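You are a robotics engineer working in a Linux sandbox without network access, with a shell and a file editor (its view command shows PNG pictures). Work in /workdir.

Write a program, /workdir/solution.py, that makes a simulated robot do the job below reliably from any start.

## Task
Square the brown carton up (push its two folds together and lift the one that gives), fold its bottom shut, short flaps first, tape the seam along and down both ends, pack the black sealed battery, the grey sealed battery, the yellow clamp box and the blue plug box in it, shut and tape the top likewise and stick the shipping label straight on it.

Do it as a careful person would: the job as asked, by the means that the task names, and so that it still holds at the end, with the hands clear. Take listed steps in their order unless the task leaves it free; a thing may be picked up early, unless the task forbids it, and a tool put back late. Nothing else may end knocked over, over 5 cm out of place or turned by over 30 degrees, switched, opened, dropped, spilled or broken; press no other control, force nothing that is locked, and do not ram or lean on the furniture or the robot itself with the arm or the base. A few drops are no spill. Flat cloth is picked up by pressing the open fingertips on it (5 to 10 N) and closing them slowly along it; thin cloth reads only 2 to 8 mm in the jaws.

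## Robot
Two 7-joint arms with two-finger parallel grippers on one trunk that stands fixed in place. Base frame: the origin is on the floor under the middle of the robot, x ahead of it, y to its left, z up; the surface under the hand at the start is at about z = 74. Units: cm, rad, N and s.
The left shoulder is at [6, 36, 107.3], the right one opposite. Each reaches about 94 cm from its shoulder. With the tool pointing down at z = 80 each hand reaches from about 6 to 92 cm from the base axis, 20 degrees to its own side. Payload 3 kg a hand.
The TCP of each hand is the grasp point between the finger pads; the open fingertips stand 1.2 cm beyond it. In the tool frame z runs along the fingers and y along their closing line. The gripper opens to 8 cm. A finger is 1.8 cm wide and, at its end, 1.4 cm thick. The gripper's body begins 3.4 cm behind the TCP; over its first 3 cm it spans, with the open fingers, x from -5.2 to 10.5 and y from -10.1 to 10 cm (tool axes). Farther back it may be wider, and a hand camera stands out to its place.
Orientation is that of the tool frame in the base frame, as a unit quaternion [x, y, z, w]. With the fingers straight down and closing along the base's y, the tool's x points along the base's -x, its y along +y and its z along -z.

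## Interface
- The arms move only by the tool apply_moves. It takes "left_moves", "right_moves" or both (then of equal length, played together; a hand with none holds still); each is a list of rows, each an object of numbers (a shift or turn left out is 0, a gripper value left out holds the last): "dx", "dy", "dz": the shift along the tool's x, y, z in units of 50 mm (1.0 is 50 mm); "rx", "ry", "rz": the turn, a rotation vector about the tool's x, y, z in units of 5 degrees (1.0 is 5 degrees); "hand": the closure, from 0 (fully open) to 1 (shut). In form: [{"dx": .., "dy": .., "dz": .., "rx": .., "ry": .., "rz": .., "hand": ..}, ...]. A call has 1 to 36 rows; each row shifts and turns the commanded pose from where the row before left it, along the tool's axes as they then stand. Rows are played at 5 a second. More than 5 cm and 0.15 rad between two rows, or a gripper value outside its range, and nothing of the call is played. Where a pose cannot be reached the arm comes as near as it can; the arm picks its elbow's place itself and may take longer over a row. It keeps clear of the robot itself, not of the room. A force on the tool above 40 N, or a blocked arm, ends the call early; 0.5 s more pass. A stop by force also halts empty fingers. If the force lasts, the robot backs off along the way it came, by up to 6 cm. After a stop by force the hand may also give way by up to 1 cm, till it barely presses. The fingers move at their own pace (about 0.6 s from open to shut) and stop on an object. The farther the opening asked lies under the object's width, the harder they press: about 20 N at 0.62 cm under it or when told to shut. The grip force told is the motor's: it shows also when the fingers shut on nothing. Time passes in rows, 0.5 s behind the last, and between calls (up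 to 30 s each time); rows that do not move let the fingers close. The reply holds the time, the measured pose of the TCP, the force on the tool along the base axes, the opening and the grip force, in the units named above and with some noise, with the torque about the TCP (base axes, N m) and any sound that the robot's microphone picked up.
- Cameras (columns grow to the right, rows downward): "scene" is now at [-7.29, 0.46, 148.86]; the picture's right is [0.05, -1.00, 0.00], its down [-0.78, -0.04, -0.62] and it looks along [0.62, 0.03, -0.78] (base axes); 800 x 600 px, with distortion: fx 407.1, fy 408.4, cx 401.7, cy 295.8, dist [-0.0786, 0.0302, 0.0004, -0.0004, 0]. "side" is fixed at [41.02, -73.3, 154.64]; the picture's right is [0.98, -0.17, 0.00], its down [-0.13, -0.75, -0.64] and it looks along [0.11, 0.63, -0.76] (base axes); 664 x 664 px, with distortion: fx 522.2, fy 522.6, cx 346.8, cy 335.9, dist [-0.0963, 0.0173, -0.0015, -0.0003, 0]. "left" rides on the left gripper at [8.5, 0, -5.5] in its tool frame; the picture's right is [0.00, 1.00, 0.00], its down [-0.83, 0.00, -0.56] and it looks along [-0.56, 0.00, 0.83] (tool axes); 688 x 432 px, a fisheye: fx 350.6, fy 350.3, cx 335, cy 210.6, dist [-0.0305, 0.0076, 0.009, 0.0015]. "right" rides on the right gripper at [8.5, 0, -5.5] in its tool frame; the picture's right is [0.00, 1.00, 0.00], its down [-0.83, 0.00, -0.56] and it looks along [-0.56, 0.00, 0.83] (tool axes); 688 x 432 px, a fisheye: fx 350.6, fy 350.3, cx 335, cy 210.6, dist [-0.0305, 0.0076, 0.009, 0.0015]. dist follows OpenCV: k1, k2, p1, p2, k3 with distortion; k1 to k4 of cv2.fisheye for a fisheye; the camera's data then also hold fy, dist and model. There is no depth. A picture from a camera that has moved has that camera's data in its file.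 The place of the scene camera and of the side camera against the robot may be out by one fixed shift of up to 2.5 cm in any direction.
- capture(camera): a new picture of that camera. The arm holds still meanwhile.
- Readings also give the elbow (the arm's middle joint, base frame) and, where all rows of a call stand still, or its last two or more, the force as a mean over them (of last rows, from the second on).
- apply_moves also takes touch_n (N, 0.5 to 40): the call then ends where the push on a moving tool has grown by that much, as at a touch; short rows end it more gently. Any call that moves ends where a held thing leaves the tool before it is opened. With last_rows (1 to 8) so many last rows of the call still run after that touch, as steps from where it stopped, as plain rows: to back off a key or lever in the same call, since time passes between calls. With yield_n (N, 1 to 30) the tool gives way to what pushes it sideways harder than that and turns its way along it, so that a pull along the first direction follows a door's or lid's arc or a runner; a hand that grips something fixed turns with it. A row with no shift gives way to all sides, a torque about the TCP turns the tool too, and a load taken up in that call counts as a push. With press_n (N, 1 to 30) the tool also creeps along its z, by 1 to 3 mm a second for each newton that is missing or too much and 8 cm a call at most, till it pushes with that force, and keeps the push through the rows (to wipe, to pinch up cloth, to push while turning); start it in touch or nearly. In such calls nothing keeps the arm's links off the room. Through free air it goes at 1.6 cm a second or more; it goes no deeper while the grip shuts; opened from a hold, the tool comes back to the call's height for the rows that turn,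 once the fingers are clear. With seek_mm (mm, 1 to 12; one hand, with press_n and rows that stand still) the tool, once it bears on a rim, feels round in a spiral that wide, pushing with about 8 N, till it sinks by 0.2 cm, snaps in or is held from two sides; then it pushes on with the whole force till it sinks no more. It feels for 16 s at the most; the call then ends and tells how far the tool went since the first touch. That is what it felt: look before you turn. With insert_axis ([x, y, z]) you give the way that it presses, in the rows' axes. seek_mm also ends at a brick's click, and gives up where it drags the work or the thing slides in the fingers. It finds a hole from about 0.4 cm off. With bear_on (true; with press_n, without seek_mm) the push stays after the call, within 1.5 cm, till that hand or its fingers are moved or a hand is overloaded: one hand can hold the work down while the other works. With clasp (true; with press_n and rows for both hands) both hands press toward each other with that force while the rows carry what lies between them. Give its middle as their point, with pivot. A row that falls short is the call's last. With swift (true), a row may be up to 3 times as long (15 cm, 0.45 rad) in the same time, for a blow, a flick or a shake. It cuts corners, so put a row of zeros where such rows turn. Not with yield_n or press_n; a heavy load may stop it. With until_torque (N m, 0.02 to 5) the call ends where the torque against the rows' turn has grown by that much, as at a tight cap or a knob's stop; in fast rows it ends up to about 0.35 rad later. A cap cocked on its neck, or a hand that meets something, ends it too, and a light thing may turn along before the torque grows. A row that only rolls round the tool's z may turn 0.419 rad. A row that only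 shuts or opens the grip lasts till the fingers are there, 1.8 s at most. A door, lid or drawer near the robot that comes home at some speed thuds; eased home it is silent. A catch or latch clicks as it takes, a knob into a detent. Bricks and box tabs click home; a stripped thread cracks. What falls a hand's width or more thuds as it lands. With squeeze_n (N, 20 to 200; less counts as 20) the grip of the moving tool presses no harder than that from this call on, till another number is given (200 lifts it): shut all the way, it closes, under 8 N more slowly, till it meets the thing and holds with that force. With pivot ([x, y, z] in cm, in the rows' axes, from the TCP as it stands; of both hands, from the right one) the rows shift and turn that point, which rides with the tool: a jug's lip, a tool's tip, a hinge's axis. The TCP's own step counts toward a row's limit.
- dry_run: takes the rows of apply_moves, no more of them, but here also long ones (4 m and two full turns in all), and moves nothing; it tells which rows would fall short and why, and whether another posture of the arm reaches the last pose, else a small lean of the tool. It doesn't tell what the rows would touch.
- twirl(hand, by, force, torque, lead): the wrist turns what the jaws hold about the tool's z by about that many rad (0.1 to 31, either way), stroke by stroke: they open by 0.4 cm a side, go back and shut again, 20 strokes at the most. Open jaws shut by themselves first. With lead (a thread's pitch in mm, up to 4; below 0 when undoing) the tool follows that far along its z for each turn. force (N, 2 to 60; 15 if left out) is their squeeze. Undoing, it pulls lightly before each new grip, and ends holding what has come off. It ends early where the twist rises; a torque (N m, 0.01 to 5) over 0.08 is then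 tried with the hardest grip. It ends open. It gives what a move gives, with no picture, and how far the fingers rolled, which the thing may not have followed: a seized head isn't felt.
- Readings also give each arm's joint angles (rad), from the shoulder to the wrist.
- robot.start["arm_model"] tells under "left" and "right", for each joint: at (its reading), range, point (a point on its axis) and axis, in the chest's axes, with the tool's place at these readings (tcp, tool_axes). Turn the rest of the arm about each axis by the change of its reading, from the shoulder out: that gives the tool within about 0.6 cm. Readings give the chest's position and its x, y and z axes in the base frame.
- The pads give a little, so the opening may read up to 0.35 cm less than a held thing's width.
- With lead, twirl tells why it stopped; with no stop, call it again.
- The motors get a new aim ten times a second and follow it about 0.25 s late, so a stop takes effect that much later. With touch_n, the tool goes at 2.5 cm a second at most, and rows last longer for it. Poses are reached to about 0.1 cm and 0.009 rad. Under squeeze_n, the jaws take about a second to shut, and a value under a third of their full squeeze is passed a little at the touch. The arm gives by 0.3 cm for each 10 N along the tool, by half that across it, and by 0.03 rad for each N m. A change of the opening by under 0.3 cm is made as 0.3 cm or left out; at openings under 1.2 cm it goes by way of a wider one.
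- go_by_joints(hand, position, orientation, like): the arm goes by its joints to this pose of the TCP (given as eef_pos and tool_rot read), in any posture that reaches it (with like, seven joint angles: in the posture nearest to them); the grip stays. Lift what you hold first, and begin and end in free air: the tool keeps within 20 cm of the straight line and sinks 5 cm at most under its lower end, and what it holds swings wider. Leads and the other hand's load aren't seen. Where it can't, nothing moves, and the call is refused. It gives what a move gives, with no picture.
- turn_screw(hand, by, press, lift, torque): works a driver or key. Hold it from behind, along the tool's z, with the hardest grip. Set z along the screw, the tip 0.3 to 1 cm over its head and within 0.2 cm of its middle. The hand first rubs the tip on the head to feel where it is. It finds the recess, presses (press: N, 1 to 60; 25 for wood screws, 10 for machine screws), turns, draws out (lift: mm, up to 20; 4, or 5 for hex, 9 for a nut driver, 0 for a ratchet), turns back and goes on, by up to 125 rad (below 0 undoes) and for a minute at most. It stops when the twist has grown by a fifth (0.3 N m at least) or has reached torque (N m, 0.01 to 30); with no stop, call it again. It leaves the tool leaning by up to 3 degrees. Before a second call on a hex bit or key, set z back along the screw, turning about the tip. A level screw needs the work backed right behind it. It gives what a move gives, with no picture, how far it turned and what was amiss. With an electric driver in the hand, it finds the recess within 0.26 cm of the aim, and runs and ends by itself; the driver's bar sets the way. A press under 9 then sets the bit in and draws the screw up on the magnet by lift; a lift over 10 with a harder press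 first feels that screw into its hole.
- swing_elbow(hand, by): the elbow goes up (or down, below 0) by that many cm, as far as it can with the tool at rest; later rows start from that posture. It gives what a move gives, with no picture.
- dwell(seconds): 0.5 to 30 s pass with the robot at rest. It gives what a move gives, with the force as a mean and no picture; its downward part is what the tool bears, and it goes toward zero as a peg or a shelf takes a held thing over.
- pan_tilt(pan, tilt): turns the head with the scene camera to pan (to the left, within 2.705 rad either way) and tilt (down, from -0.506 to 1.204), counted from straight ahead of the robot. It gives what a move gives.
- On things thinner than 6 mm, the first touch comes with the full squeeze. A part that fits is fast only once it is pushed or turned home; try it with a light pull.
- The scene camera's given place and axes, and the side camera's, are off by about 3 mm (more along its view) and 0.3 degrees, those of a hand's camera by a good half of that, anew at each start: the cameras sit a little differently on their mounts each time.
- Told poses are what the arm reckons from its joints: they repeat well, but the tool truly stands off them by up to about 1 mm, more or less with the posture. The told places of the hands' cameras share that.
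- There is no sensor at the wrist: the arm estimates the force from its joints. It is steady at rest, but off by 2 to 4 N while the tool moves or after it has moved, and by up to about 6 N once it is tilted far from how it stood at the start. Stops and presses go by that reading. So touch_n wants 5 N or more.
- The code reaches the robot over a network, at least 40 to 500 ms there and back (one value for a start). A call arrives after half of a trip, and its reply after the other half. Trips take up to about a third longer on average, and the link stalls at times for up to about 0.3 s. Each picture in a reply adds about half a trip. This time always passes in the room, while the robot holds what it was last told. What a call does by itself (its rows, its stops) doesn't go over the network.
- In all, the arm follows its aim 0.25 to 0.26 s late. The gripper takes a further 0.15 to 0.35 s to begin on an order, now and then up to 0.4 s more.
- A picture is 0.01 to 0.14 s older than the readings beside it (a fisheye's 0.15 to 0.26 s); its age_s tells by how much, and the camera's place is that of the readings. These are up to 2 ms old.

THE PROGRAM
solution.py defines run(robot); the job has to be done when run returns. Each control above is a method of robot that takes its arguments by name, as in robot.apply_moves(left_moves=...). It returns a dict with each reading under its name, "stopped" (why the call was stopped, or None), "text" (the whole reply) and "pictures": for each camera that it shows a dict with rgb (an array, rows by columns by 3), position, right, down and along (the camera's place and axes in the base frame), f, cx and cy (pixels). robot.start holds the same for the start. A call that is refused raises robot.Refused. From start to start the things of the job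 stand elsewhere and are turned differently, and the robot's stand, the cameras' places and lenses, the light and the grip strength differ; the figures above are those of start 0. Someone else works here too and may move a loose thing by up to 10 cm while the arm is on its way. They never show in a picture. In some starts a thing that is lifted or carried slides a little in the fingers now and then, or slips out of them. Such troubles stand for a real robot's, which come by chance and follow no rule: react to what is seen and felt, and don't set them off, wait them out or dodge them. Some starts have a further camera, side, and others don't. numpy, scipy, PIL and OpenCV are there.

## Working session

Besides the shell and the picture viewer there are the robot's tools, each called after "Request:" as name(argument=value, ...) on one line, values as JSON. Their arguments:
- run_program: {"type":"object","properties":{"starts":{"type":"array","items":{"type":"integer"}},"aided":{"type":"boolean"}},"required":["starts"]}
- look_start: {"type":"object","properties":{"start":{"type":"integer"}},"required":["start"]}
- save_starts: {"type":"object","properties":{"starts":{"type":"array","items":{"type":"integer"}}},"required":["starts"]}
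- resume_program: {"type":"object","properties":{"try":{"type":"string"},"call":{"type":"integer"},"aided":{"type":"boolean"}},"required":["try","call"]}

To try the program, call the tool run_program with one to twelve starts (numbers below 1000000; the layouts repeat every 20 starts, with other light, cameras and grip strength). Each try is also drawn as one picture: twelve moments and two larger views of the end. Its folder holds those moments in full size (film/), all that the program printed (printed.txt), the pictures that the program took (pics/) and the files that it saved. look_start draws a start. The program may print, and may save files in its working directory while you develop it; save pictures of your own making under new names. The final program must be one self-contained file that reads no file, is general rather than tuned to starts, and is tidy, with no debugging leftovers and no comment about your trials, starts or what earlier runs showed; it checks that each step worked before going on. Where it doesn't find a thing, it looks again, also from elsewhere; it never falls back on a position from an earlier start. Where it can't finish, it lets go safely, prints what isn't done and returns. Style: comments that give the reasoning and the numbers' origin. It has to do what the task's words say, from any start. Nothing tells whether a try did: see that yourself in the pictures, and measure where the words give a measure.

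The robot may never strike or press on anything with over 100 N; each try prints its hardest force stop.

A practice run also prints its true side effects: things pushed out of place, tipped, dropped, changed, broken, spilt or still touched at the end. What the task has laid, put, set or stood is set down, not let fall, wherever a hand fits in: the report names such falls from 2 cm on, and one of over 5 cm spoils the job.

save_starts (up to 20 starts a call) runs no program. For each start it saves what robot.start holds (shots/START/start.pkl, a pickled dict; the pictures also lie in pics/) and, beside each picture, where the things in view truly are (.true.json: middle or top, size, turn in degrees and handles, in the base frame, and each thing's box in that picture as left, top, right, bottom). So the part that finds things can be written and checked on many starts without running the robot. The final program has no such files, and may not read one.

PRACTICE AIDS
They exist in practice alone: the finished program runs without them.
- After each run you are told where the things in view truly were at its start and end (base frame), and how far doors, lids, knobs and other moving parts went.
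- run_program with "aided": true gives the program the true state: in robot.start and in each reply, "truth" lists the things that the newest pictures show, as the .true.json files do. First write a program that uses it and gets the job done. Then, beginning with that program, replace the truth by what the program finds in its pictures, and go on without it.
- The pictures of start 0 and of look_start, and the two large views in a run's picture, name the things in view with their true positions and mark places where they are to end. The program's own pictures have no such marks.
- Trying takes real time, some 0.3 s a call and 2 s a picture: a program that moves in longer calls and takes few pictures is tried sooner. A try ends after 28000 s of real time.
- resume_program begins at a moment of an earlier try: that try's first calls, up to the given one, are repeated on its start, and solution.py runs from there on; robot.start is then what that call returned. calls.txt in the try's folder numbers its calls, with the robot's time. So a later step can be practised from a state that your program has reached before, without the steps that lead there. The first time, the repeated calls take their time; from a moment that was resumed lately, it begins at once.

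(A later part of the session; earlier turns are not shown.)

```bash
cd /workdir && cat p2_vision.py
```

```text
# ------------------------------------------------------------------------------ pictures

CAMERA_AT = V(8.5, 0, -5.5)         # a hand's camera and its line of sight, in the tool's axes
CAMERA_ALONG = V(-0.5625, 0, 0.8268)


def look_pose(eye, target, back):
    """The pose from which a hand's camera at `eye` looks at `target`, the tool's x toward `back`."""
    axes = frame(target - eye, back) @ frame(CAMERA_ALONG, X).T
    return put(eye, axes, CAMERA_AT)


def ramp(value, zero, one):
    return np.clip((value - zero) / (one - zero), 0, 1)


def sample(image, uv):
    uv = np.asarray(uv, np.float32)
    return cv2.remap(image, uv[..., 0], uv[..., 1], cv2.INTER_LINEAR)


class View:
    """A picture with its camera. Colours are logarithms of ratios to the table's light grey,
    which takes out the camera's exposure and colour cast."""

    def __init__(self, data, shift=V(0, 0, 0), hand=None):
        self.eye = V(*data['position']) + shift
        self.axes = np.array([data['right'], data['down'], data['along']], float)
        self.focal = V(data['f'], data.get('fy', data['f']))
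        self.middle = V(data['cx'], data['cy'])
        self.fisheye = data.get('model') == 'fisheye'
        self.dist = V(*data.get('dist', [0] * 5))
        rgb = cv2.GaussianBlur(np.asarray(data['rgb'], np.float32), (0, 0), 0.8)
        self.size = rgb.shape[1::-1]
        grid = np.dstack(np.meshgrid(np.arange(1.5, self.size[0], 4), np.arange(1.5, self.size[1], 4)))
        rays = self.rays(grid).reshape(*grid.shape[:2], 3)
        seen = self.past_fingers(rays, *hand) if hand else np.ones(grid.shape[:2], bool)
        seen &= sample(rgb, grid).max(2) > 6            # a fisheye's corners are black
        self.seen = cv2.resize(seen.astype(np.float32), self.size)
        log = np.log(rgb + 4)                           # the 4 keeps dark pixels from running wild
        log -= self.table_colour(sample(log, grid), rays, seen)
        self.rgb = np.exp(log)
        self.light = log.mean(2)
        self.red, self.yellow = log[..., 0] - log[..., 1], log[..., 1] - log[..., 2]
        self.maps = {}

    def project(self, points):
        c = (np.asarray(points, float) - self.eye) @ self.axes.T
        k = self.dist
        if self.fisheye:
            r = np.hypot(c[..., 0], c[..., 1]) + 1e-9
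            t = np.minimum(np.arctan2(r, c[..., 2]), 1.5)
            xy = c[..., :2] * (t * (1 + k[0] * t**2 + k[1] * t**4 + k[2] * t**6 + k[3] * t**8) / r)[..., None]
        else:
            x, y = np.moveaxis(np.clip(c[..., :2] / np.maximum(c[..., 2:], 1e-3), -1.6, 1.6), -1, 0)
            r2 = x * x + y * y
            gain = 1 + k[0] * r2 + k[1] * r2**2 + k[4] * r2**3
            xy = np.stack([x * gain + 2 * k[2] * x * y + k[3] * (r2 + 2 * x * x),
                           y * gain + k[2] * (r2 + 2 * y * y) + 2 * k[3] * x * y], -1)
        return xy * self.focal + self.middle

    def rays(self, uv):
        lens = np.array([[self.focal[0], 0, self.middle[0]], [0, self.focal[1], self.middle[1]], [0, 0, 1]])
        undo = cv2.fisheye.undistortPoints if self.fisheye else cv2.undistortPoints
        flat = undo(np.asarray(uv, float).reshape(-1, 1, 2), lens, self.dist).reshape(-1, 2)
        return np.c_[flat, np.ones(len(flat))] @ self.axes

    @staticmethod
    def past_fingers(rays, axes, gap):
        """Which rays miss the hand's own fingers, whose near faces lie at x = 0.9 (1.3 with a margin)."""
        d = rays @ axes
        far = (1.3 - CAMERA_AT[0]) / np.minimum(d[..., 0], -1e-6)
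        y, z = far * d[..., 1], CAMERA_AT[2] + far * d[..., 2]
        return (z > 1.7) | ((z > -1.8) & (np.abs(y) < 0.75 * (gap / 2 - 0.5)))

    def table_colour(self, log, rays, seen):
        """The colour of the lighter half of the nearly grey pixels where the table should be."""
        spot = self.eye + rays * ((TABLE - self.eye[2]) / np.minimum(rays[..., 2:], -1e-6))
        grey = seen & (np.abs(np.diff(log, axis=2) + 0.04).max(2) < 0.14)
        there = grey & (np.abs(spot[..., 0] - 65) < 30) & (np.abs(spot[..., 1]) < 52)
        pixels = log[there if there.sum() > 200 else grey if grey.sum() > 50 else seen]
        return np.median(pixels[pixels.mean(1) >= np.median(pixels.mean(1))], axis=0)

    def shade(self):
        """The table's own brightness, which falls off in soft shadows and toward the corners."""
        light, red, yellow = (cv2.resize(m, None, fx=0.125, fy=0.125, interpolation=cv2.INTER_AREA)
                              for m in (self.light, self.red, self.yellow))
        bare = (np.abs(red) < 0.05) & (np.abs(yellow) < 0.04) & (light > -0.6) & (light < 0.2)
        for _ in range(2):
            weight = bare.astype(np.float32) + 1e-4
            level = cv2.GaussianBlur(np.where(bare, light, 0) * weight, (0, 0), 4) / cv2.GaussianBlur(weight, (0, 0), 4)
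            bare &= light > level - 0.08
        return cv2.resize(level, self.size)

    def colour(self, kind):
        """Two maps from 0 to 1: how much a pixel is of that colour, and one that drops at its edge.

        Against the table (red over green, green over blue) card reads (0.2, 0.3), tape
        (0.4, 0.6), the yellow box (0.2, 1.0), the blue one (-0.4, -0.6) and the gun (0.7, 0);
        in brightness the grey battery reads -0.3 to -0.8 and the black one -0.8 to -1.5.
        """
        if kind not in self.maps:
            red, yellow = self.red, self.yellow
            warm, off_brown = 0.55 * red + 0.83 * yellow, np.abs(0.83 * red - 0.55 * yellow)
            grey = np.maximum(ramp(np.hypot(red, yellow + 0.06), 0.26, 0.16), ramp(red - np.abs(yellow), 0.2, 0.4))
            edge = None
            if kind == 'brown':
                area = ramp(warm, 0.10, 0.26) * ramp(off_brown, 0.30, 0.18)
            elif kind == 'tape':
                area = ramp(warm, 0.50, 0.60) * ramp(off_brown, 0.30, 0.18)
            elif kind == 'yellow':
                area = ramp(yellow - red, 0.25, 0.55)
            elif kind == 'blue':
                area = ramp(-red - yellow, 0.2, 0.5)
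            elif kind == 'red':
                area = ramp(red - np.abs(yellow), 0.15, 0.42)
            elif kind == 'cream':
                area = ramp(yellow, 0.0, 0.035) * ramp(self.light, -1.3, -0.9)
            elif kind == 'white':
                area = ramp(self.light, -0.9, -0.2) * ramp(np.abs(warm), 0.28, 0.12)
            else:
                dark = self.shade() - self.light
                if kind == 'black':
                    area, edge = grey * ramp(dark, 0.55, 0.85), grey * ramp(dark, 0, 0.75)
                else:
                    area, edge = grey * ramp(dark, 0.10, 0.24) * ramp(dark, 1.2, 0.9), grey * ramp(dark, 0, 0.4)
            self.maps[kind] = area.astype(np.float32), (area if edge is None else edge).astype(np.float32)
        return self.maps[kind]

    def share(self, kind, points):
        """The part of these points that shows the colour; nan where they can't be seen."""
        uv = self.project(np.reshape(points, (1, -1, 3)))
        seen = sample(self.seen, uv) > 0.9
        return float(sample(self.colour(kind)[0], uv)[seen].mean()) if seen.mean() > 0.3 else math.nan


# ------------------------------------------------------------------------------ fitting shapes
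# A shape is an array of flat four-sided faces. It is first slid over the coloured area of the
# pictures, then its outline is drawn onto their edges.

def face(corner, a, b):
    return [corner, corner + a, corner + a + b, corner + b]


def block(low, high):
    low, high = V(*low), V(*high)
    sides = np.diag(high - low)
    return np.array([face(start, sign * sides[k - 1], sign * sides[k - 2])
                     for k in range(3) for start, sign in ((low, 1), (high, -1))])


def disc(middle, radius):
    rim = [middle + radius * heading(a) for a in range(0, 360, 15)]
    return np.array([[rim[k], rim[k + 1], rim[-k - 2], rim[-k - 1]] for k in range(11)])


def overlap(views, kind, faces):
    """The area (cm2) that the shape covers in the right colour, less that in a wrong one."""
    t = np.arange(3)[:, None] / 3
    rims = (faces[:, :, None] * (1 - t) + np.roll(faces, -1, 1)[:, :, None] * t).reshape(len(faces), -1, 3)
    total = 0.0
    for view in views:
        uv = view.project(rims)
        low = np.clip(uv.min((0, 1)), 0, view.size).astype(int)
        high = np.clip(uv.max((0, 1)) + 2, 0, view.size).astype(int)
        if (high - low).min() < 2:
            continue
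        mask = np.zeros((high - low)[::-1], np.uint8)
        for rim in np.round((uv - low) * 8).astype(np.int32):
            cv2.fillPoly(mask, [rim], 1, shift=3)
        if ('vote', kind) not in view.maps:
            view.maps['vote', kind] = (2 * view.colour(kind)[0] - 1) * view.seen
        votes = view.maps['vote', kind][low[1]:high[1], low[0]:high[0]]
        pixel = np.linalg.norm(faces.mean((0, 1)) - view.eye) / view.focal[0]
        total += cv2.mean(votes, mask)[0] * cv2.countNonZero(mask) * pixel**2
    return total


def climb(worth, start, steps, halvings=3):
    """Pattern search for the greatest worth."""
    best, steps = V(*start), V(*steps)
    most = worth(best)
    for _ in range(halvings + 1):
        for _ in range(12):
            before = most
            for change in np.diag(steps)[steps > 0]:
                for trial in (best + change, best - change):
                    value = worth(trial)
                    if value > most:
                        best, most = trial, value
                        break
            if most == before:
                break
        steps = steps / 2
    return best, most


def outline(view, faces, spacing=5.0):
    """Points on the shape's silhouette: face, corner, part of the edge, and outward normal in the picture."""
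    ends = np.roll(faces, -1, 1)
    counts = np.clip(np.linalg.norm(view.project(ends) - view.project(faces), axis=2) / spacing, 1, 40).astype(int)
    which, corner = np.divmod(np.repeat(np.arange(counts.size), counts.ravel()), 4)
    part = np.concatenate([(np.arange(n) + 0.5) / n for n in counts.ravel()])[:, None]
    along = ends[which, corner] - faces[which, corner]
    points = faces[which, corner] + part * along
    sight = points - view.eye
    across = np.cross(along, sight)
    across *= (np.linalg.norm(sight, axis=1) / view.focal[0] / (np.linalg.norm(across, axis=1) + 1e-9))[:, None]
    fences = np.cross(faces - view.eye, ends - view.eye).reshape(-1, 3)

    def covered(rays):
        side = (rays @ fences.T).reshape(len(rays), -1, 4)
        return ((side > 0).all(2) | (side < 0).all(2)).any(1)

    ahead, behind = covered(sight + 0.7 * across), covered(sight - 0.7 * across)
    uv = view.project(points)
    tangent = view.project(points + 0.01 * along) - uv
    normal = tangent[:, ::-1] * (1, -1) / (np.linalg.norm(tangent, axis=1, keepdims=True) + 1e-9)
    outward = view.project(points + across * np.where(behind, 1, -1)[:, None]) - uv
    normal *= np.sign((normal * outward).sum(1))[:, None]
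    keep = (ahead != behind) & (sample(view.seen, uv[None])[0] > 0.99)
    return which[keep], corner[keep], part[keep], normal[keep]


def on_edges(faces, which, corner, part):
    return faces[which, corner] * (1 - part) + faces[which, (corner + 1) % 4] * part


def find_edges(view, kind, uv, normal, reach):
    """How far along each normal (px) the colour ends at a sharp edge; nan where it doesn't."""
    offsets = np.arange(-reach - 3, reach + 3.1, 0.5)
    line = uv[:, None] + normal[:, None] * offsets[:, None]
    rgb, inside = sample(view.rgb, line), sample(view.colour(kind)[1], line)
    sharp = np.linalg.norm(rgb[:, 7:-3] - rgb[:, 3:-7], axis=2) / (np.linalg.norm(rgb[:, 5:-5], axis=2) + 0.5)
    drop = inside[:, :-10] - inside[:, 10:]
    offsets = offsets[5:-5]
    good = (drop > (0.15 if kind in ('grey', 'black') else 0.35)) & (sample(view.seen, line)[:, 5:-5] > 0.99)
    rows = np.arange(len(uv))
    best = (sharp * drop * good * np.exp(-(offsets / (1.5 * reach))**2))[:, 1:-1].argmax(1) + 1
    before, peak, after = (np.linalg.norm(rgb[rows, best + k + 7] - rgb[rows, best + k + 3], axis=1) for k in (-1, 0, 1))
    fine = np.clip((after - before) / np.maximum(4 * peak - 2 * before - 2 * after, 1e-6), -1.5, 1.5)
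    return np.where(good[rows, best] & (sharp[rows, best] > 0.035), offsets[best] + 0.5 * fine, np.nan)


def refine(views, kind, shape, start, spread, reaches=(1.2, 0.8, 0.5, 0.35)):
    """Least squares on the outline. `spread` tells how far each number may be off its start.

    Returns the numbers, and the part of the outline that lies on an edge within 0.3 cm.
    """
    start, spread = V(*start), V(*spread)
    best, support = start.copy(), 0.0
    for reach in reaches:
        faces, marks = shape(best), []
        for view in views:
            *where, normal = outline(view, faces)
            if len(normal):
                pixel = np.linalg.norm(faces.mean((0, 1)) - view.eye) / view.focal[0]
                uv = view.project(on_edges(faces, *where))
                found = find_edges(view, kind, uv, normal, int(np.clip(reach / pixel, 3, 30)))
                marks.append((view, where, normal, (uv * normal).sum(1) + found, pixel))
        if not marks:
            return start, 0.0

        def misses(numbers):
            moved = shape(numbers)
            return np.concatenate([((view.project(on_edges(moved, *where)) * normal).sum(1) - edge) * pixel
                                   for view, where, normal, edge, pixel in marks])

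        miss = misses(best)
        hit = ~np.isnan(miss)
        slope = np.column_stack([(misses(best + 0.01 * change) - miss)[hit] * 100 for change in np.diag(spread)])
        step = np.zeros(len(best))
        for scale in (reach, reach / 2, reach / 3):
            # Neighbouring points share their errors, so each counts as if it were 0.4 cm off.
            weight = 1 / (1 + ((miss[hit] + slope @ step) / scale)**2)**2 / 0.4**2
            step = np.linalg.solve(slope.T @ (slope * weight[:, None]) + np.eye(len(best)),
                                   -slope.T @ (weight * miss[hit]) - (best - start) / spread)
        best = best + step * spread
        support = float((np.abs(miss[hit] + slope @ step) < 0.3).sum() / max(len(miss), 12))
    return best, support


def standing(faces):
    """A rigid shape as a function of x, y and yaw."""
    return lambda numbers: Place(*numbers[:3]).point(faces)


def match(views, kind, faces, starts, steps=(1.6, 1.6, 16)):
    """The best place of a rigid shape near these starts, and how well it fits there (0 to 1)."""
    shape = standing(faces)
    rough = max((climb(lambda p: overlap(views, kind, shape(p)), start, steps, 2) for start in starts),
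                key=lambda found: found[1])[0]
    numbers, support = refine(views, kind, shape, rough, (2, 2, 15))
    inner = faces.mean((0, 1)) + 0.7 * (faces - faces.mean((0, 1)))
    filled = [view.share(kind, Place(*numbers).point([inner, (inner + inner.mean(1, keepdims=True)) / 2] * 1))
              for view in views]
    filled = [value for value in filled if not math.isnan(value)]
    return Place(*numbers), support * min(1.0, np.mean(filled) / 0.7) if filled else 0.0


# A plan of the table in cells of 0.5 cm: rows along x, columns along y.
PLAN_X, PLAN_Y = np.arange(10, 125, 0.5), np.arange(-100, 100, 0.5)
PLAN = np.dstack(np.meshgrid(PLAN_X, PLAN_Y, indexing='ij'))


def plan_of(view, image):
    return sample(image * view.seen, view.project(np.dstack([PLAN, np.full(PLAN.shape[:2], TABLE)])))


def spots(view, kind, height, blur, within, count):
    """The places where the colour is densest, taken to lie at that height over the table."""
    dense = cv2.GaussianBlur(plan_of(view, view.colour(kind)[0]) * within, (0, 0), 2 * blur)
    found = []
    while len(found) < count and dense.max() > 0.2:
        spot = PLAN[np.unravel_index(dense.argmax(), dense.shape)]
        found.append(spot + (view.eye[:2] - spot) * height / (view.eye[2] - TABLE))
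        dense[np.linalg.norm(PLAN - spot, axis=2) < 4 * blur] = 0
    return found


# ------------------------------------------------------------------------------ the things

# Colour, length, width and height of the goods.
GOODS = {'yellow clamp box': ('yellow', 8.5, 5.0, 4.0), 'blue plug box': ('blue', 8.0, 4.5, 4.5),
         'black sealed battery': ('black', 9.7, 4.3, 5.2), 'grey sealed battery': ('grey', 9.7, 2.5, 5.2)}
TERMINALS = 0.6                     # they stand out of a battery's top by this much

# The carton: half its length and width to the middle of the board, the board and a flap's width.
LONG, SHORT, BOARD, FLAP = 12.17, 8.68, 0.35, 8.6
# The height of the short flaps' creases when it stands on its open top flaps, and on its shut bottom.
ON_FLAPS, ON_BOTTOM = 18.3, 9.95
# Flat or as a tube its frame lies in the middle of the long wall that is on the table, with x
# toward the fold that has to be lifted. The upper layer's slots lie one short wall from the other fold.
FLAT = block((-11.9, -13.7, 0), (29.1, 13.7, 0.9))
SLOT = 2 * SHORT - LONG

# The tape gun lies on its side: the red handle and the red hub of the roll.
HUB = V(3.62, 1.02, 5.55)
GUN = np.concatenate([block((-15.2, -2.8, 1.4), (-2.3, -0.85, 4.4)), disc(HUB, 3.75)])
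# The label lies on its feeder, x pointing away from its free end.
LABEL_HIGH = 7.5
LABEL = np.array([face(V(-5.7, -3.8, 0), 11.4 * X, 7.6 * Y)])
# The face of the instruction card leans back from its foot.
LEAFLET = np.array([face(V(0, -21, 0), 42 * Y, V(15.7, 0, 26.5))])
FEEDER = block((-3.0, -5.9, 0), (8.3, 5.9, LABEL_HIGH))


def tube(numbers):
    """The carton lying with open ends: x, y, yaw and the angle of its short walls."""
    rise = 2 * (SHORT + BOARD / 2) * V(cos(numbers[3]), 0, sin(numbers[3]))
    near, along, deep = V(-LONG - BOARD / 2, -13.55, 0), (2 * LONG + BOARD) * X, 27.1 * Y
    return Place(*numbers[:3]).point([face(near, along, deep), face(near + rise, along, deep),
                                      face(near, rise, deep), face(near + along, rise, deep)])


def carton(numbers, crease):
    """The standing carton: x, y, yaw, its skew, and how far the flaps at +y, -y, +x and -x are folded in."""
    a, b = LONG + BOARD / 2, SHORT + BOARD / 2
    faces = [face(V(-a, -b, 0), 2 * a * X, 2 * b * Y)]
    for (out, along, far, half, high), fold in zip(((Y, X, b, a, crease + BOARD), (-Y, X, b, a, crease + BOARD),
                                                    (X, Y, a, b, crease), (-X, Y, a, b, crease)), numbers[4:]):
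        faces.append(face(far * out - half * along, 2 * half * along, high * Z))
        half -= 0.4
        faces.append(face((far - 0.1) * out - half * along + high * Z, 2 * half * along,
                          FLAP * (Z * cos(fold) - out * sin(fold))))
    faces = np.array(faces)
    faces[..., 0] += faces[..., 1] * sin(numbers[3])
    return Place(*numbers[:3]).point(faces)


class Item:
    """One of the goods as it lies: `size` is along its place's x, along its y, and upward."""

    def __init__(self, name, place, size):
        self.name, self.place, self.size = name, place, size

    def faces(self):
        return self.place.point(item_faces(self.size))


def item_faces(size):
    return block((-size[0] / 2, -size[1] / 2, 0), (size[0] / 2, size[1] / 2, size[2]))


def see_item(views, name, starts):
    """Tries the three faces it may lie on; the one it is meant to stand on wins a near tie."""
    kind, long, wide, high = GOODS[name]
    best, best_fit = None, 0.0
    for size, doubt in (((long, wide, high), 0), ((long, high, wide), 0.08), ((max(wide, high), min(wide, high), long), 0.12)):
        place, fit = match(views, kind, item_faces(size), starts)
        if fit - doubt > best_fit:
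            best, best_fit = Item(name, place, size), fit - doubt
        if best_fit > 0.9:
            break
    return best, best_fit


def search_item(view, name, within):
    found = [see_item([view], name, [(*spot, yaw) for yaw in (0, 60, 120)])
             for spot in spots(view, GOODS[name][0], 2.5, 1.5, within, 3)]
    return max(found + [(None, 0.0)], key=lambda pair: pair[1])


def search_flat(view, within):
    """The flat carton, turned the way its dark slots tell."""
    middle = FLAT.mean((0, 1))
    spot = spots(view, 'brown', 0.9, 7, within, 1)
    if not spot:
        return None, 0.0
    place, fit = match([view], 'brown', FLAT - middle * X, [(*spot[0], yaw) for yaw in (0, 60, 120)], (3, 3, 16))
    ways = [Place(*(place.origin - middle[0] * heading(yaw))[:2], wrap(yaw)) for yaw in (place.yaw, place.yaw + 180)]

    def slot_depth(way):
        lines = [[(SLOT + du, v, 1.3) for v in (-12, -10, -8, -6, 6, 8, 10, 12)] for du in np.arange(-2, 2.1, 0.2)]
        light = sample(view.light, view.project(way.point(lines))).mean(1)
        return np.median(light) - light.min()

    return max(ways, key=slot_depth), fit


def search_gun(view, within):
    found = [match([view], 'red', GUN, [(*(spot - (rot(Z, yaw) @ HUB)[:2]), yaw) for yaw in range(0, 360, 30)])
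             for spot in spots(view, 'red', 5.6, 2, within, 2)]
    return max(found + [(None, 0.0)], key=lambda pair: pair[1])


def see_label(views, starts):
    """The label on its feeder: a white patch in a dark block."""
    def worth(numbers):
        place = Place(*numbers)
        return overlap(views, 'black', place.point(FEEDER)) - 2 * overlap(views, 'black', place.point(LABEL + LABEL_HIGH * Z))

    rough = max((climb(worth, start, (2, 2, 12)) for start in starts), key=lambda found: found[1])[0]
    numbers, support = refine(views, 'white', standing(LABEL + LABEL_HIGH * Z), rough, (2, 2, 15))
    return Place(*numbers), support


def search_label(view, within):
    found = [see_label([view], [(spot[0] + dx, spot[1], yaw) for dx in (-3, 2) for yaw in (-25, 0, 25)])
             for spot in spots(view, 'black', 5, 4, within, 3)]
    return max(found + [(None, 0.0)], key=lambda pair: pair[1])


def table_edges(view):
    """The rectangle (front, back, right, left) that holds the most light grey and the least else."""
    bare = (np.abs(view.red) < 0.09) & (np.abs(view.yellow) < 0.09) & (view.light > -0.42)
    votes = plan_of(view, bare.astype(np.float32)) - 0.45
    rows, columns = slice(None), slice(*np.searchsorted(PLAN_Y, (-55, 55)))

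    def best_run(values):
        sums = np.r_[0, np.cumsum(values)]
        end = int((sums - np.minimum.accumulate(sums)).argmax())
        return slice(int(sums[:end + 1].argmin()), end)

    for _ in range(2):
        rows = best_run((votes[:, columns] - 0.1).sum(1))
        columns = best_run(votes[rows].sum(0))
    if rows.stop - rows.start < 80 or columns.stop - columns.start < 160:
        return None
    return PLAN_X[rows.start], PLAN_X[rows.stop - 1], PLAN_Y[columns.start], PLAN_Y[columns.stop - 1]


def on_table(edges, margin=0.0):
    front, back, right, left = edges
    return ((PLAN[..., 0] > front + margin) & (PLAN[..., 0] < back - margin)
            & (PLAN[..., 1] > right + margin) & (PLAN[..., 1] < left - margin))


def hidden_by(view, faces, margin):
    """The cells of the plan that this shape hides from the view."""
    points = faces.reshape(-1, 3)
    shadow = view.eye + (points - view.eye) * ((TABLE - view.eye[2]) / (points[:, 2:] - view.eye[2]))
    return footprint(shadow, margin)


def footprint(points, margin=0.0):
    """The cells of the plan within `margin` of the points' convex hull."""
    cells = (np.reshape(points, (-1, 3))[:, 1::-1] - (PLAN_Y[0], PLAN_X[0])) * 2
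    mask = np.ones(PLAN.shape[:2], np.uint8)
    cv2.fillConvexPoly(mask, cv2.convexHull(np.round(cells).astype(np.int32)), 0)
    return cv2.distanceTransform(mask, cv2.DIST_L2, 5) <= 2 * margin


def search_leaflet(view, edges):
    """The instruction card stands at the back of the table, cream against the table and the wall."""
    shape = standing(LEAFLET)
    starts = [(x, y, 0) for x in np.arange(55, edges[1] - 10, 8) for y in np.arange(edges[2] + 20, edges[3] - 19, 10)]
    starts.sort(key=lambda start: -overlap([view], 'cream', shape(start)))
    return match([view], 'cream', LEAFLET, starts[:3], (4, 4, 8))
```

```bash
cd /workdir && cat dbg.py lg lq g2.py vt.py mont.py; ls runs | tail -20
```

```text
# ===== practice-only logging =====
import sys as _sys, json as _json, time as _time, traceback as _tb
_log = open('log.txt', 'w')
def LOG(*a): print(*a, file=_log, flush=True)
_T = {}; _W = ['']
JOINTS = True
_J0 = solid.__code__.co_firstlineno - 6
def _carton():
    o = []
    for n, v in _T.items():
        if n == 'brown carton inside': o.append('B%s/%d' % (v['top'], v['yaw']))
        elif n == 'brown carton' and abs(v['tilt'] - 90) > 1: o.append('C%s/%d/t%d' % (v['centre'], v['yaw'], v['tilt']))
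        elif n.endswith('flap') and 1.5 <= abs(v['now']) and abs(v['now'] - 90) > 1.5: o.append('%s=%d' % (''.join(w[:1] if w != 'back' else 'k' for w in n.split()[2:4]), round(v['now'])))
        elif n == 'red tape gun' and any(w in _W[0] for w in ('gun', 'run_tape', 'experi', 'feel')): o.append('G%s/%d/t%d' % (v['centre'], v['yaw'], v['tilt']) if _job[0].arms.gap('right') > 3 else 'Gh%s/%d/t%d' % (np.round((v['centre'] - _job[0].arms.pose('right')[0]) @ _job[0].arms.pose('right')[1] + V(2.8, -1.83, 0), 1).tolist(), v['yaw'], v['tilt']))
        elif n in GOODS and 'put_in' in _W[0] and v['centre'][1] < 20: o.append('%s%s/%d/t%d' % (n[:3], v['centre'], v['yaw'], v['tilt']))
        elif n.endswith('left wall'): o.append('w=%d' % v['now'])
    return ' '.join(sorted(o)).replace(', ', ',')
def _where():
    f = _sys._getframe(2)
    while f.f_code.co_name in ('go', 'one', 'travel', 'jaws', 'bear', 'wait', 'take', 'view', 'unwind', '<listcomp>', '<dictcomp>'): f = f.f_back
    return '%s:%d' % (f.f_code.co_name[:10], f.f_lineno - _J0)
_take = Arms.take
_prev = ''
_moved = [HANDS]
_go = Arms.go
def go(self, left=None, right=None, **k):
    _moved[0] = [h for h, w in zip(HANDS, (left, right)) if w is not None]
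    try: return _go(self, left, right, **k)
    finally: _moved[0] = HANDS
Arms.go = go
def _logged(self, reply):
    _take(self, reply)
    if reply.get('truth') is not None:
        _T.clear(); _T.update({t['name']: t for t in reply['truth']})
    if reply.get('pictures'):
        LOG('%6.1f %s PIC %s' % (self.now['time_s'], _where(), list(reply['pictures'])))
        with open('pics.jsonl', 'a') as f: f.write(_json.dumps(dict(t=reply.get('time_s'), at=_where(), cam=list(reply['pictures']), truth=reply.get('truth'), gap={h: self.gap(h) for h in HANDS}, state=_dump(_job[0]))) + '\n')
        return reply
    global _prev
    _W[0] = _where(); c = _carton(); c, _prev = ('' if c == _prev else c), c
    L = self.now; r = lambda v: '[' + ','.join('%.0f' % x for x in v) + ']'; q = lambda v: '[' + ','.join('%.1f' % x for x in v) + ']'
    short = [k[:12] + str(reply[k]) for k in reply if 'out of reach' in k]
    LOG('%6.1f' % L['time_s'], _where(), *['%s%s F%s g%.1f%s' % (h[0].upper(), q(L[h + '_eef_pos']), r(L[h + '_force']), L[h + '_finger_gap'], '/%dN' % L[h + '_finger_force'] if L[h + '_finger_force'] > 5 and L[h + '_finger_gap'] > 1 else '') for h in HANDS if h in _moved[0]], c,
        *(['J' + ''.join(q(L[h + '_joint angles']) for h in HANDS if h in _moved[0])] if JOINTS and {_sys._getframe(k).f_code.co_name for k in (1, 2, 3)} & {'travel', 'unwind'} or short else []), reply.get('heard') or '', ('!! ' + reply['stopped'][11:130].replace('the force on the tool changed by as much as was asked', 'TOUCH').split('; the comm')[0]) if reply.get('stopped') else '', *short)
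    return reply
Arms.take = _logged
def _dump(o):
    if isinstance(o, Job): return {k: _dump(v) for k, v in vars(o).items() if k not in ('robot', 'arms')}
    if isinstance(o, Place): return ['#P', float(o.x), float(o.y), float(o.yaw)]
    if isinstance(o, Item): return ['#I', o.name, _dump(o.place), list(o.size)]
    if isinstance(o, np.ndarray): return ['#A', o.tolist()]
    if isinstance(o, dict): return {k: _dump(v) for k, v in o.items()}
    if isinstance(o, (list, tuple)): return [_dump(v) for v in o]
    return o.item() if isinstance(o, np.generic) else o
def _load(o):
    if isinstance(o, dict): return {k: _load(v) for k, v in o.items()}
    if isinstance(o, list) and o and o[0] == '#P': return Place(*o[1:])
    if isinstance(o, list) and o and o[0] == '#I': return Item(o[1], _load(o[2]), tuple(o[3]))
    if isinstance(o, list) and o and o[0] == '#A': return np.array(o[1])
    if isinstance(o, list): return [_load(v) for v in o]
    return o
def _tr(n):
    t = _T.get(n); return t and '%s %s t%s' % (t.get('centre') or t.get('top'), t['yaw'], t.get('tilt'))
def _wrap(owner, name, show):
    f = getattr(owner, name) if owner else globals()[name]
    def g(*a, **k):
        r = f(*a, **k); LOG('       >', name, show(r, *a)); return r
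    setattr(owner, name, g) if owner else globals().__setitem__(name, g)
_wrap(Job, 'see_flat', lambda r, j: (j.flat, _tr('brown carton')))
_wrap(Job, 'see_tube', lambda r, j: (j.flat, round(r), _tr('brown carton'), _carton()))
_wrap(Job, 'see_box', lambda r, j, *a: (j.box, np.round(r), _carton()))
_wrap(Job, 'still_there', lambda r, j, n: (r, n, j.items[n].place, j.items[n].size, _tr(n)))
_wrap(Job, 'find_item', lambda r, j, n, *a: (n, j.items[n].place, j.items[n].size, _tr(n)))
_wrap(Job, 'choose_station', lambda r, j: (j.station, j.start))
_wrap(Job, 'take_gun', lambda r, j: (j.gun, _tr('red tape gun')))
_wrap(Job, 'take_label', lambda r, j: (j.label, _tr('shipping label')))
_wrap(Job, 'feel', lambda r, j, *a: (np.round(r[0], 2), r[1], np.round(j.roller_at(), 2)))
_wrap(Job, 'put_in', lambda r, j, i, *a: (r, i.name, _tr(i.name)))
_wrap(Arms, 'reaches', lambda r, a, h, w: (r, np.round(w[-1][0]), np.round(w[-1][1][:, 2], 1)))
_refine = refine
def refine(*a, **k):
    r = _refine(*a, **k)
    if _sys._getframe(1).f_code.co_name in ('see_box', 'see_tube', 'survey'): LOG('       > refine', np.round(r[0], 1), 'fit %.2f' % r[1])
    return r
_job = [None]
_steps = Job.steps
def _all_steps(self):
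    _job[0] = self
    if RESUME: vars(self).update(_load(RESUME['state']))
    def logged(k, name, step):
        def go():
            LOG('=== STEP', k, name)
            with open('steps.jsonl', 'a') as f: f.write(_json.dumps(dict(step=k, t=self.arms.now['time_s'], state=_dump(self))) + '\n')
            try: step()
            except BaseException as e:
                LOG('FAILED', repr(e), ''.join(_tb.format_tb(e.__traceback__)[-3:]) if not isinstance(e, Trouble) else [f.name + ':' + str(f.lineno) for f in _tb.extract_tb(e.__traceback__)]); raise
        return name, go
    return [logged(k, *s) for k, s in enumerate(_steps(self))][RESUME['step'] if RESUME else 0:LAST + 1]
Job.steps = _all_steps
#!/bin/bash
# lg [run-prefix] : print log
d=$(ls -d /workdir/runs/${1}* | tail -1); cat $d/log.txt | cut -c1-${W:-190}
#!/bin/bash
W=260 /workdir/lg $1 | sed -E 's/ [fkrl][bt]=-?[0-9]+//g; s/L\[4[12]\.[0-9],4[12][^R]*//; s/B\[[^ ]* //; s/ J\[[^ ]*//; s/ +$//' | cut -c1-${2:-130}
import kin,glob,json
exec(open('p1_core.py').read()+open('p2_vision.py').read()+open('p3_job.py').read())
import sys
def lay(s):
    o={}
    for f in glob.glob('shots/%d/pics/*.true.json'%s):
        for t in json.load(open(f))['things']: o[t['name']]=t
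    for f in glob.glob('runs/050_start%d/truth.json'%s):
        for k,v in json.load(open(f)).items():
            for t in v or []: o[t['name']]=t
    return o
a=np.radians(np.arange(0,360,20))
ring=lambda c,r:[(c[0]+r*np.cos(t),c[1]+r*np.sin(t),z) for t in a for z in (0,2,4,5.8)]
GC=(np.array(ring((3.62,1.02),5.2)+ring((14.2,-5),1.3)+ring((13.5,-2.5),.8))-GUN_GRIP)@DOWN
def way(gun,lean=float(sys.argv[1]),swing=float(sys.argv[2]),back=float(sys.argv[3])):
    grip=gun.point(GUN_GRIP+0.7*Z); out=[]
    def rim(axes): return axes@(ROLLER+2.95*Z)-1.3*unit(Z-axes[2,2]*axes[:,2])
    for t in np.linspace(0,1,6): out.append((grip-back*t*gun.axes[:,0],gun.axes@rot(Z,swing*t)@rot(Y,2)@DOWN))
    p,A=out[-1]; B=frame(Y,V(-sin(lean),0,cos(lean))); w=Rotation.from_matrix(A.T@B).as_rotvec(); foot=p+rim(A)
    for t in np.arange(1,21)/20:
        C=A@Rotation.from_rotvec(w*t).as_matrix(); out.append((foot-rim(C),C))
    return out
for s in range(20):
    T=lay(s)
    if 'red tape gun' not in T or 'shipping label' not in T: continue
    g,l=T['red tape gun'],T['shipping label']; gun=Place(*g['centre'][:2],g['yaw']); lab=Place(*l['centre'][:2],l['yaw']+90)
    F=[solid(lab,(-3,-5.9,0),(8.3,5.9,7.5)),solid(lab,(-5.7,-3.8,7.3),(0,3.8,7.6))]; C=[solid(Place(52,7,0),(-12.5,-9,0),(12.5,9,22))]
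    w=way(gun); gc=[clearance(p+GC@R.T,F) for p,R in w]; hc=[clearance(hand_cloud((p,R),2.2),F+C) for p,R in w]; cc=[clearance(p+GC@R.T,C) for p,R in w]
    low=min(hand_cloud((p,R),2.2)[:,2].min()-74 for p,R in w); gl=min((p+GC@R.T)[:,2].min()-74 for p,R in w)
    q=np.array([-.1,-.6,-.1,2.6,-.1,1.2,-.9]); kin.RA.follow([(w[0][0]+10*Z,w[0][1]),w[0]],q,False)
    o=kin.RA.follow(w,kin.RA.q,False); q1=kin.RA.q
    print(s,'feeder start %.1f later %.1f hand %.1f carton %.1f handlow %.1f gunlow %.1f'%(gc[0],min(gc[5:]),min(hc),min(cc),low,gl),'ik',np.round(o[:,:2].max(0),1),np.round(o[:,2].min(),2),np.round(q1,1))
exec(open('p1_core.py').read()+open('p2_vision.py').read())
import json,glob,time,sys
def pic(f):
    d=json.load(open(f[:-4]+'.json')); d['rgb']=cv2.imread(f)[...,::-1].copy(); return d
def hv(f,gap=8):
    d=pic(f); A=np.array([d['right'],d['down'],d['along']]).T@np.array([[0,1,0],[-.8268,0,-.5625],[-.5625,0,.8268]]); return View(d,hand=(A,gap))
def truth(run):
    o={}
    for k,v in json.load(open(run+'/truth.json')).items():
        for t in v or []: o[t['name']]=t
    return o
def draw(view,shapes,k=1):
    im=np.clip(view.rgb*170,0,255).astype(np.uint8)[...,::-1].copy(); im[view.seen<.99]//=2
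    if k!=1: im=cv2.resize(im,None,fx=k,fy=k,interpolation=cv2.INTER_CUBIC)
    for f in shapes:
        *w,n=outline(view,f,2.5)
        for u in view.project(on_edges(f,*w)): cv2.circle(im,tuple(np.round((u+.5)*k-.5).astype(int).tolist()),0,(0,255,0),-1)
    return im
def err(p,t,off=0,per=360): return '%5.1f %5.1f %4.0f'%(p.x-t['centre'][0],p.y-t['centre'][1],wrap(p.yaw-t['yaw']-off,per))
RUNS=sorted(glob.glob('runs/050_*'),key=lambda s:int(s.split('start')[1]))
import sys, cv2, numpy as np
def mont(files, out, cols=3, w=None, crop=None):
    ims=[]
    for f in files:
        im=cv2.imread(f)
        if crop: im=im[crop[1]:crop[3],crop[0]:crop[2]]
        if w: im=cv2.resize(im,(w,int(im.shape[0]*w/im.shape[1])),interpolation=cv2.INTER_AREA if w<im.shape[1] else cv2.INTER_CUBIC)
        im=im.copy()
        cv2.putText(im,f[-28:],(3,14),0,0.45,(0,255,255),1)
        ims.append(im)
    H=max(i.shape[0] for i in ims); W=max(i.shape[1] for i in ims)
    rows=(len(ims)+cols-1)//cols
    M=np.zeros((rows*H,cols*W,3),np.uint8)
    for k,i in enumerate(ims):
        M[k//cols*H:k//cols*H+i.shape[0],k%cols*W:k%cols*W+i.shape[1]]=i
    cv2.imwrite(out,M)
if __name__=='__main__':
    mont(sys.argv[4:],sys.argv[1],int(sys.argv[2]),int(sys.argv[3]) or None)
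058_start5
059_start5
060_start5
061_start5
062_start5
063_start5
064_start0
064_start1
064_start2
064_start3
064_start4
064_start6
065_start3
066_start3
067_start3
067_start5
068_start3
069_start3
070_start3
071_start3
```

```bash
cd /workdir && ./lq 071 150; ls runs/071_start3 runs/071_start3/pics
```

```text
=== STEP 4 taping the bottom
 334.4 park:83 R[41.8,-42.0,110.0] F[0,1,-1] g8.0
 339.6 park:85 R[42.0,-42.0,110.0] F[0,2,-1] g8.0
 341.7 take_gun:608 R[34.6,-47.2,96.6] F[-0,1,0] g8.0 G[39.7,-41.1,76.9]/35/t0
 341.7 take_gun:610 PIC ['right']
 344.8 take_gun:618 R[36.5,-45.5,81.0] F[-0,0,-1] g5.5
 347.3 take_gun:619 R[36.5,-45.3,76.9] F[0,1,-2] g5.5
 348.8 take_gun:620 R[36.5,-45.3,76.9] F[0,1,-2] g2.7 Gh[-2.3,-0.3,-0.0]/35/t0
 351.1 take_gun:622 R[38.7,-43.8,76.9] F[1,1,-2] g2.7 Gh[0.1,-0.2,-0.0]/35/t0
 352.5 take_gun:623 R[38.7,-43.8,76.9] F[2,1,-1] g2.2/24N Gh[0.0,-0.1,-0.0]/35/t0
 352.5 take_gun:625 PIC ['right']
       > take_gun ((40.0, -40.7, 35.2 deg), '[40.0, -40.8, 76.9] 35.0 t0')
 355.5 run_tape:700 L[43.9,7.0,101.3] F[2,-1,1] g8.0 Gh[0.1,-0.0,-0.0]/35/t0 w=89
 358.0 run_tape:701 L[44.0,7.2,94.8] F[2,-1,6] g8.0 Gh[0.0,-0.1,-0.0]/35/t0
 359.7 run_tape:702 L[44.1,6.9,94.3] F[-6,0,18] g8.0 Gh[-0.0,-0.1,-0.0]/35/t0
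 367.6 run_tape:703 R[44.8,-33.0,92.7] F[1,-1,-6] g2.2/24N Gh[-0.0,-0.2,0.0]/0/t88
 368.7 run_tape:703 R[45.4,-33.2,93.1] F[-2,-0,-4] g2.2/23N Gh[0.0,-0.1,-0.0]/0/t90
 368.7 run_tape:704 PIC ['right']
 375.1 run_tape:705 R[67.3,7.1,104.0] F[2,-0,-5] g2.2/23N Gh[0.0,-0.1,-0.1]/-1/t90 w=89
 376.0 feel:680 R[67.0,7.1,104.0] F[1,0,-5] g2.2/23N Gh[0.0,-0.2,-0.1]/-1/t90 w=89
 376.9 feel:680 R[66.9,7.1,104.0] F[3,-1,-4] g2.2/24N Gh[-0.0,-0.1,-0.1]/-2/t90 w=89
       > feel (array([14.67,  0.  , 12.82]), np.True_, array([14.94, -0.07, 12.77]))
 377.8 run_tape:711 R[66.9,7.1,104.0] F[3,-1,-4] g2.2/23N Gh[-0.0,-0.1,-0.1]/-1/t90 w=89
 378.9 feel:680 R[66.5,7.1,104.1] F[4,-2,-4] g2.2/24N Gh[0.0,-0.1,-0.0]/0/t90 w=89
 379.8 feel:680 R[66.2,7.1,104.0] F[4,-2,-5] g2.2/24N Gh[0.0,0.0,-0.0]/2/t90 w=89
 380.7 feel:680 R[65.9,7.1,104.0] F[4,-3,-5] g2.2/23N Gh[0.0,0.1,-0.0]/3/t91 w=89
 381.6 feel:680 R[65.6,7.1,104.0] F[4,-2,-4] g2.3/23N Gh[-0.0,0.0,0.1]/5/t91 w=89
 382.5 feel:680 R[65.4,7.0,104.0] F[5,-2,-6] g2.3/24N Gh[-0.0,0.1,-0.0]/6/t92 w=89
 383.4 feel:680 R[65.3,7.0,104.0] F[6,-1,-6] g2.3/24N Gh[0.0,0.1,0.1]/7/t92 w=89
 384.3 feel:680 R[65.1,6.9,104.1] F[8,-2,-5] g2.4/24N Gh[-0.0,0.2,0.1]/8/t92 w=89
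 385.2 feel:680 R[64.9,7.0,104.1] F[8,-2,-5] g2.4/23N Gh[0.1,0.2,0.1]/8/t93 w=89
       > feel (array([12.47,  0.  , 12.82]), np.False_, array([13.17, -0.24, 12.79]))
 387.9 run_tape:713 R[64.8,7.0,109.5] F[6,-1,-5] g2.4/23N Gh[0.1,0.2,0.1]/10/t93 rip, rip
 390.2 run_tape:719 R[65.2,7.1,111.7] F[1,-1,-5] g2.2/23N Gh[-0.3,-0.1,0.1]/17/t92
 391.1 feel:680 R[65.2,7.1,111.6] F[2,-0,-1] g2.2/23N  rip
 392.0 feel:680 R[65.2,7.2,111.6] F[1,0,4] g2.2/23N Gh[-0.4,-0.2,0.1]/16/t92
       > feel (array([13.04,  0.  , 20.12]), np.True_, array([ 1.297e+01, -1.000e-02,  2.033e+01]))
 395.5 run_tape:722 R[55.8,7.2,111.6] F[2,-2,8] g2.2/23N Gh[-0.3,-0.2,0.1]/17/t93 rip, rip
 398.4 run_tape:725 L[49.5,13.5,97.8] F[-1,-1,1] g8.0 Gh[-0.3,-0.2,0.1]/18/t93 w=88
 400.0 run_tape:727 L[49.4,13.4,94.6] F[1,0,1] g8.0
 401.7 run_tape:728 L[49.4,13.0,94.3] F[-4,3,15] g8.0 Gh[-0.3,-0.1,0.1]/14/t92 w=88
 409.6 run_tape:731 R[32.1,7.2,107.7] F[0,-0,-0] g2.3/24N Gh[-0.1,-0.0,0.0]/2/t91 w=88 rip, rip, rip, rip
 413.7 run_tape:731 R[24.4,7.2,101.2] F[0,-1,-4] g2.2/24N Gh[-0.2,-0.1,-0.0]/1/t90 w=88 rip
 414.8 feel:680 R[24.9,7.2,101.3] F[-0,0,-4] g2.2/23N Gh[-0.3,-0.1,-0.0]/1/t90 w=88
 415.9 feel:680 R[25.2,7.3,101.2] F[-3,-1,-6] g2.2/23N Gh[-0.3,-0.1,0.0]/1/t90 w=88 rip
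 416.8 feel:680 R[25.4,7.3,101.2] F[-5,0,-5] g2.2/24N Gh[-0.2,-0.2,-0.0]/1/t90 w=88
 417.7 feel:680 R[25.6,7.3,101.2] F[-5,0,-5] g2.2/23N Gh[-0.3,-0.2,-0.1]/1/t90 w=88
 418.6 feel:680 R[25.8,7.3,101.2] F[-4,-0,-4] g2.3/24N Gh[-0.3,-0.3,-0.0]/1/t90 w=88
 419.5 feel:680 R[26.0,7.2,101.2] F[-5,0,-4] g2.3/23N Gh[-0.4,-0.4,-0.0]/1/t90 w=88
       > feel (array([-11.25,   0.  ,  17.32]), np.False_, array([-11.54,   0.13,  16.93]))
 421.2 run_tape:736 R[26.5,7.2,97.9] F[-4,-0,-5] g2.3/24N Gh[-0.3,-0.4,-0.0]/0/t90 w=88 rip
 423.8 run_tape:736 R[30.8,7.2,101.9] F[-5,1,-3] g2.3/24N Gh[-0.4,-0.4,-0.0]/0/t90 w=88
 424.6 run_tape:736 R[31.1,7.3,102.2] F[-7,1,-2] g2.3/24N Gh[-0.4,-0.4,-0.1]/0/t90 w=88
 425.5 run_tape:736 R[31.6,7.3,102.6] F[-8,-0,0] g2.3/24N Gh[-0.4,-0.4,-0.1]/-1/t90 w=88
 428.4 run_tape:736 R[26.7,7.2,97.6] F[1,-1,-4] g2.4/23N Gh[-0.4,-0.5,-0.1]/0/t90 w=88
 430.9 run_tape:736 R[30.7,7.3,101.4] F[-7,-2,-2] g2.3/24N Gh[-0.4,-0.4,-0.1]/-1/t90 w=88
 431.8 run_tape:736 R[31.1,7.3,101.8] F[-10,-2,1] g2.3/23N
 432.8 run_tape:736 R[31.6,7.3,102.2] F[-11,-0,3] g2.4/23N Gh[-0.3,-0.5,-0.1]/-1/t90 w=88
 435.5 run_tape:736 R[26.6,7.2,98.4] F[-0,-0,-5] g2.4/23N
 438.1 run_tape:736 R[30.9,7.2,102.3] F[0,0,-6] g2.4/24N Gh[-0.4,-0.5,-0.1]/-1/t89 w=88
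 439.0 run_tape:736 R[31.4,7.2,102.6] F[0,-1,-4] g2.4/23N Gh[-0.4,-0.5,-0.1]/-2/t89 w=88
 439.9 run_tape:736 R[31.9,7.2,102.9] F[-2,-0,-4] g2.4/23N
 443.6 run_tape:739 R[26.3,3.2,111.4] F[0,-1,-4] g2.3/23N Gh[-0.4,-0.4,-0.1]/-1/t89 w=88 snap
 447.3 run_tape:741 L[49.4,28.6,101.7] F[1,0,-0] g8.0 R[62.2,-16.9,109.0] F[-1,-2,-5] g2.2/24N Gh[-0.3,-0.1,-0.1]/-4/t89 w=88
 450.2 return_gun:651 R[45.4,-33.1,94.9] F[-0,-1,-4] g2.2/23N Gh[-0.3,-0.1,-0.1]/-1/t90 w=88
 458.1 return_gun:652 R[38.7,-43.7,77.3] F[-0,1,-7] g2.2/24N Gh[-0.3,-0.1,-0.1]/46/t2 w=88
 459.2 return_gun:652 R[38.7,-43.7,77.3] F[0,0,-6] g2.2/23N Gh[-0.3,-0.1,-0.0]/35/t2 w=88
 460.6 return_gun:653 R[38.7,-43.8,76.8] F[1,1,-3] g2.2/24N Gh[-0.2,-0.1,-0.1]/35/t0 w=88
 462.7 return_gun:654 L[49.4,28.6,101.7] F[1,-0,0] g8.0 R[38.7,-43.8,76.8] F[0,2,-2] g3.6 G[40.2,-40.6,76.9]/35/t0 w=88
 464.6 return_gun:655 R[37.7,-44.5,88.7] F[-0,1,-2] g3.6
 468.1 park:83 R[42.0,-41.9,109.8] F[-0,2,-2] g8.0
 470.9 watch:89 L[44.5,24.7,114.4] F[2,-1,0] g8.0 R[44.4,-10.5,114.4] F[-1,-1,-1] g8.0 w=88
 470.9 watch:91 PIC ['left']
 470.9 watch:91 PIC ['right']
       > refine [52.6  6.7  0.2  0.9 84.7 85.  90.  90. ] fit 0.89
       > see_box ((52.6, 6.7, 0.2 deg), array([85., 85., 90., 90.]), 'w=88')
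 475.4 taped:748 L[68.7,9.9,102.8] F[0,-0,0] g8.0 R[36.7,3.7,102.8] F[-0,1,-3] g8.0 w=88
 475.4 taped:750 PIC ['left']
 475.4 taped:750 PIC ['right']
# tape [1. 1. 1. 1.]
 481.1 park:83 R[42.0,-42.0,110.0] F[0,-1,-3] g8.0
runs/071_start3:
calls.txt
film
film.png
log.txt
pics
pics.jsonl
printed.txt
solution.py
steps.jsonl

runs/071_start3/pics:
171_right.json
171_right.png
178_right.json
178_right.png
185_right.json
185_right.png
240_left.json
240_left.png
241_right.json
241_right.png
243_left.json
243_left.png
244_right.json
244_right.png
```

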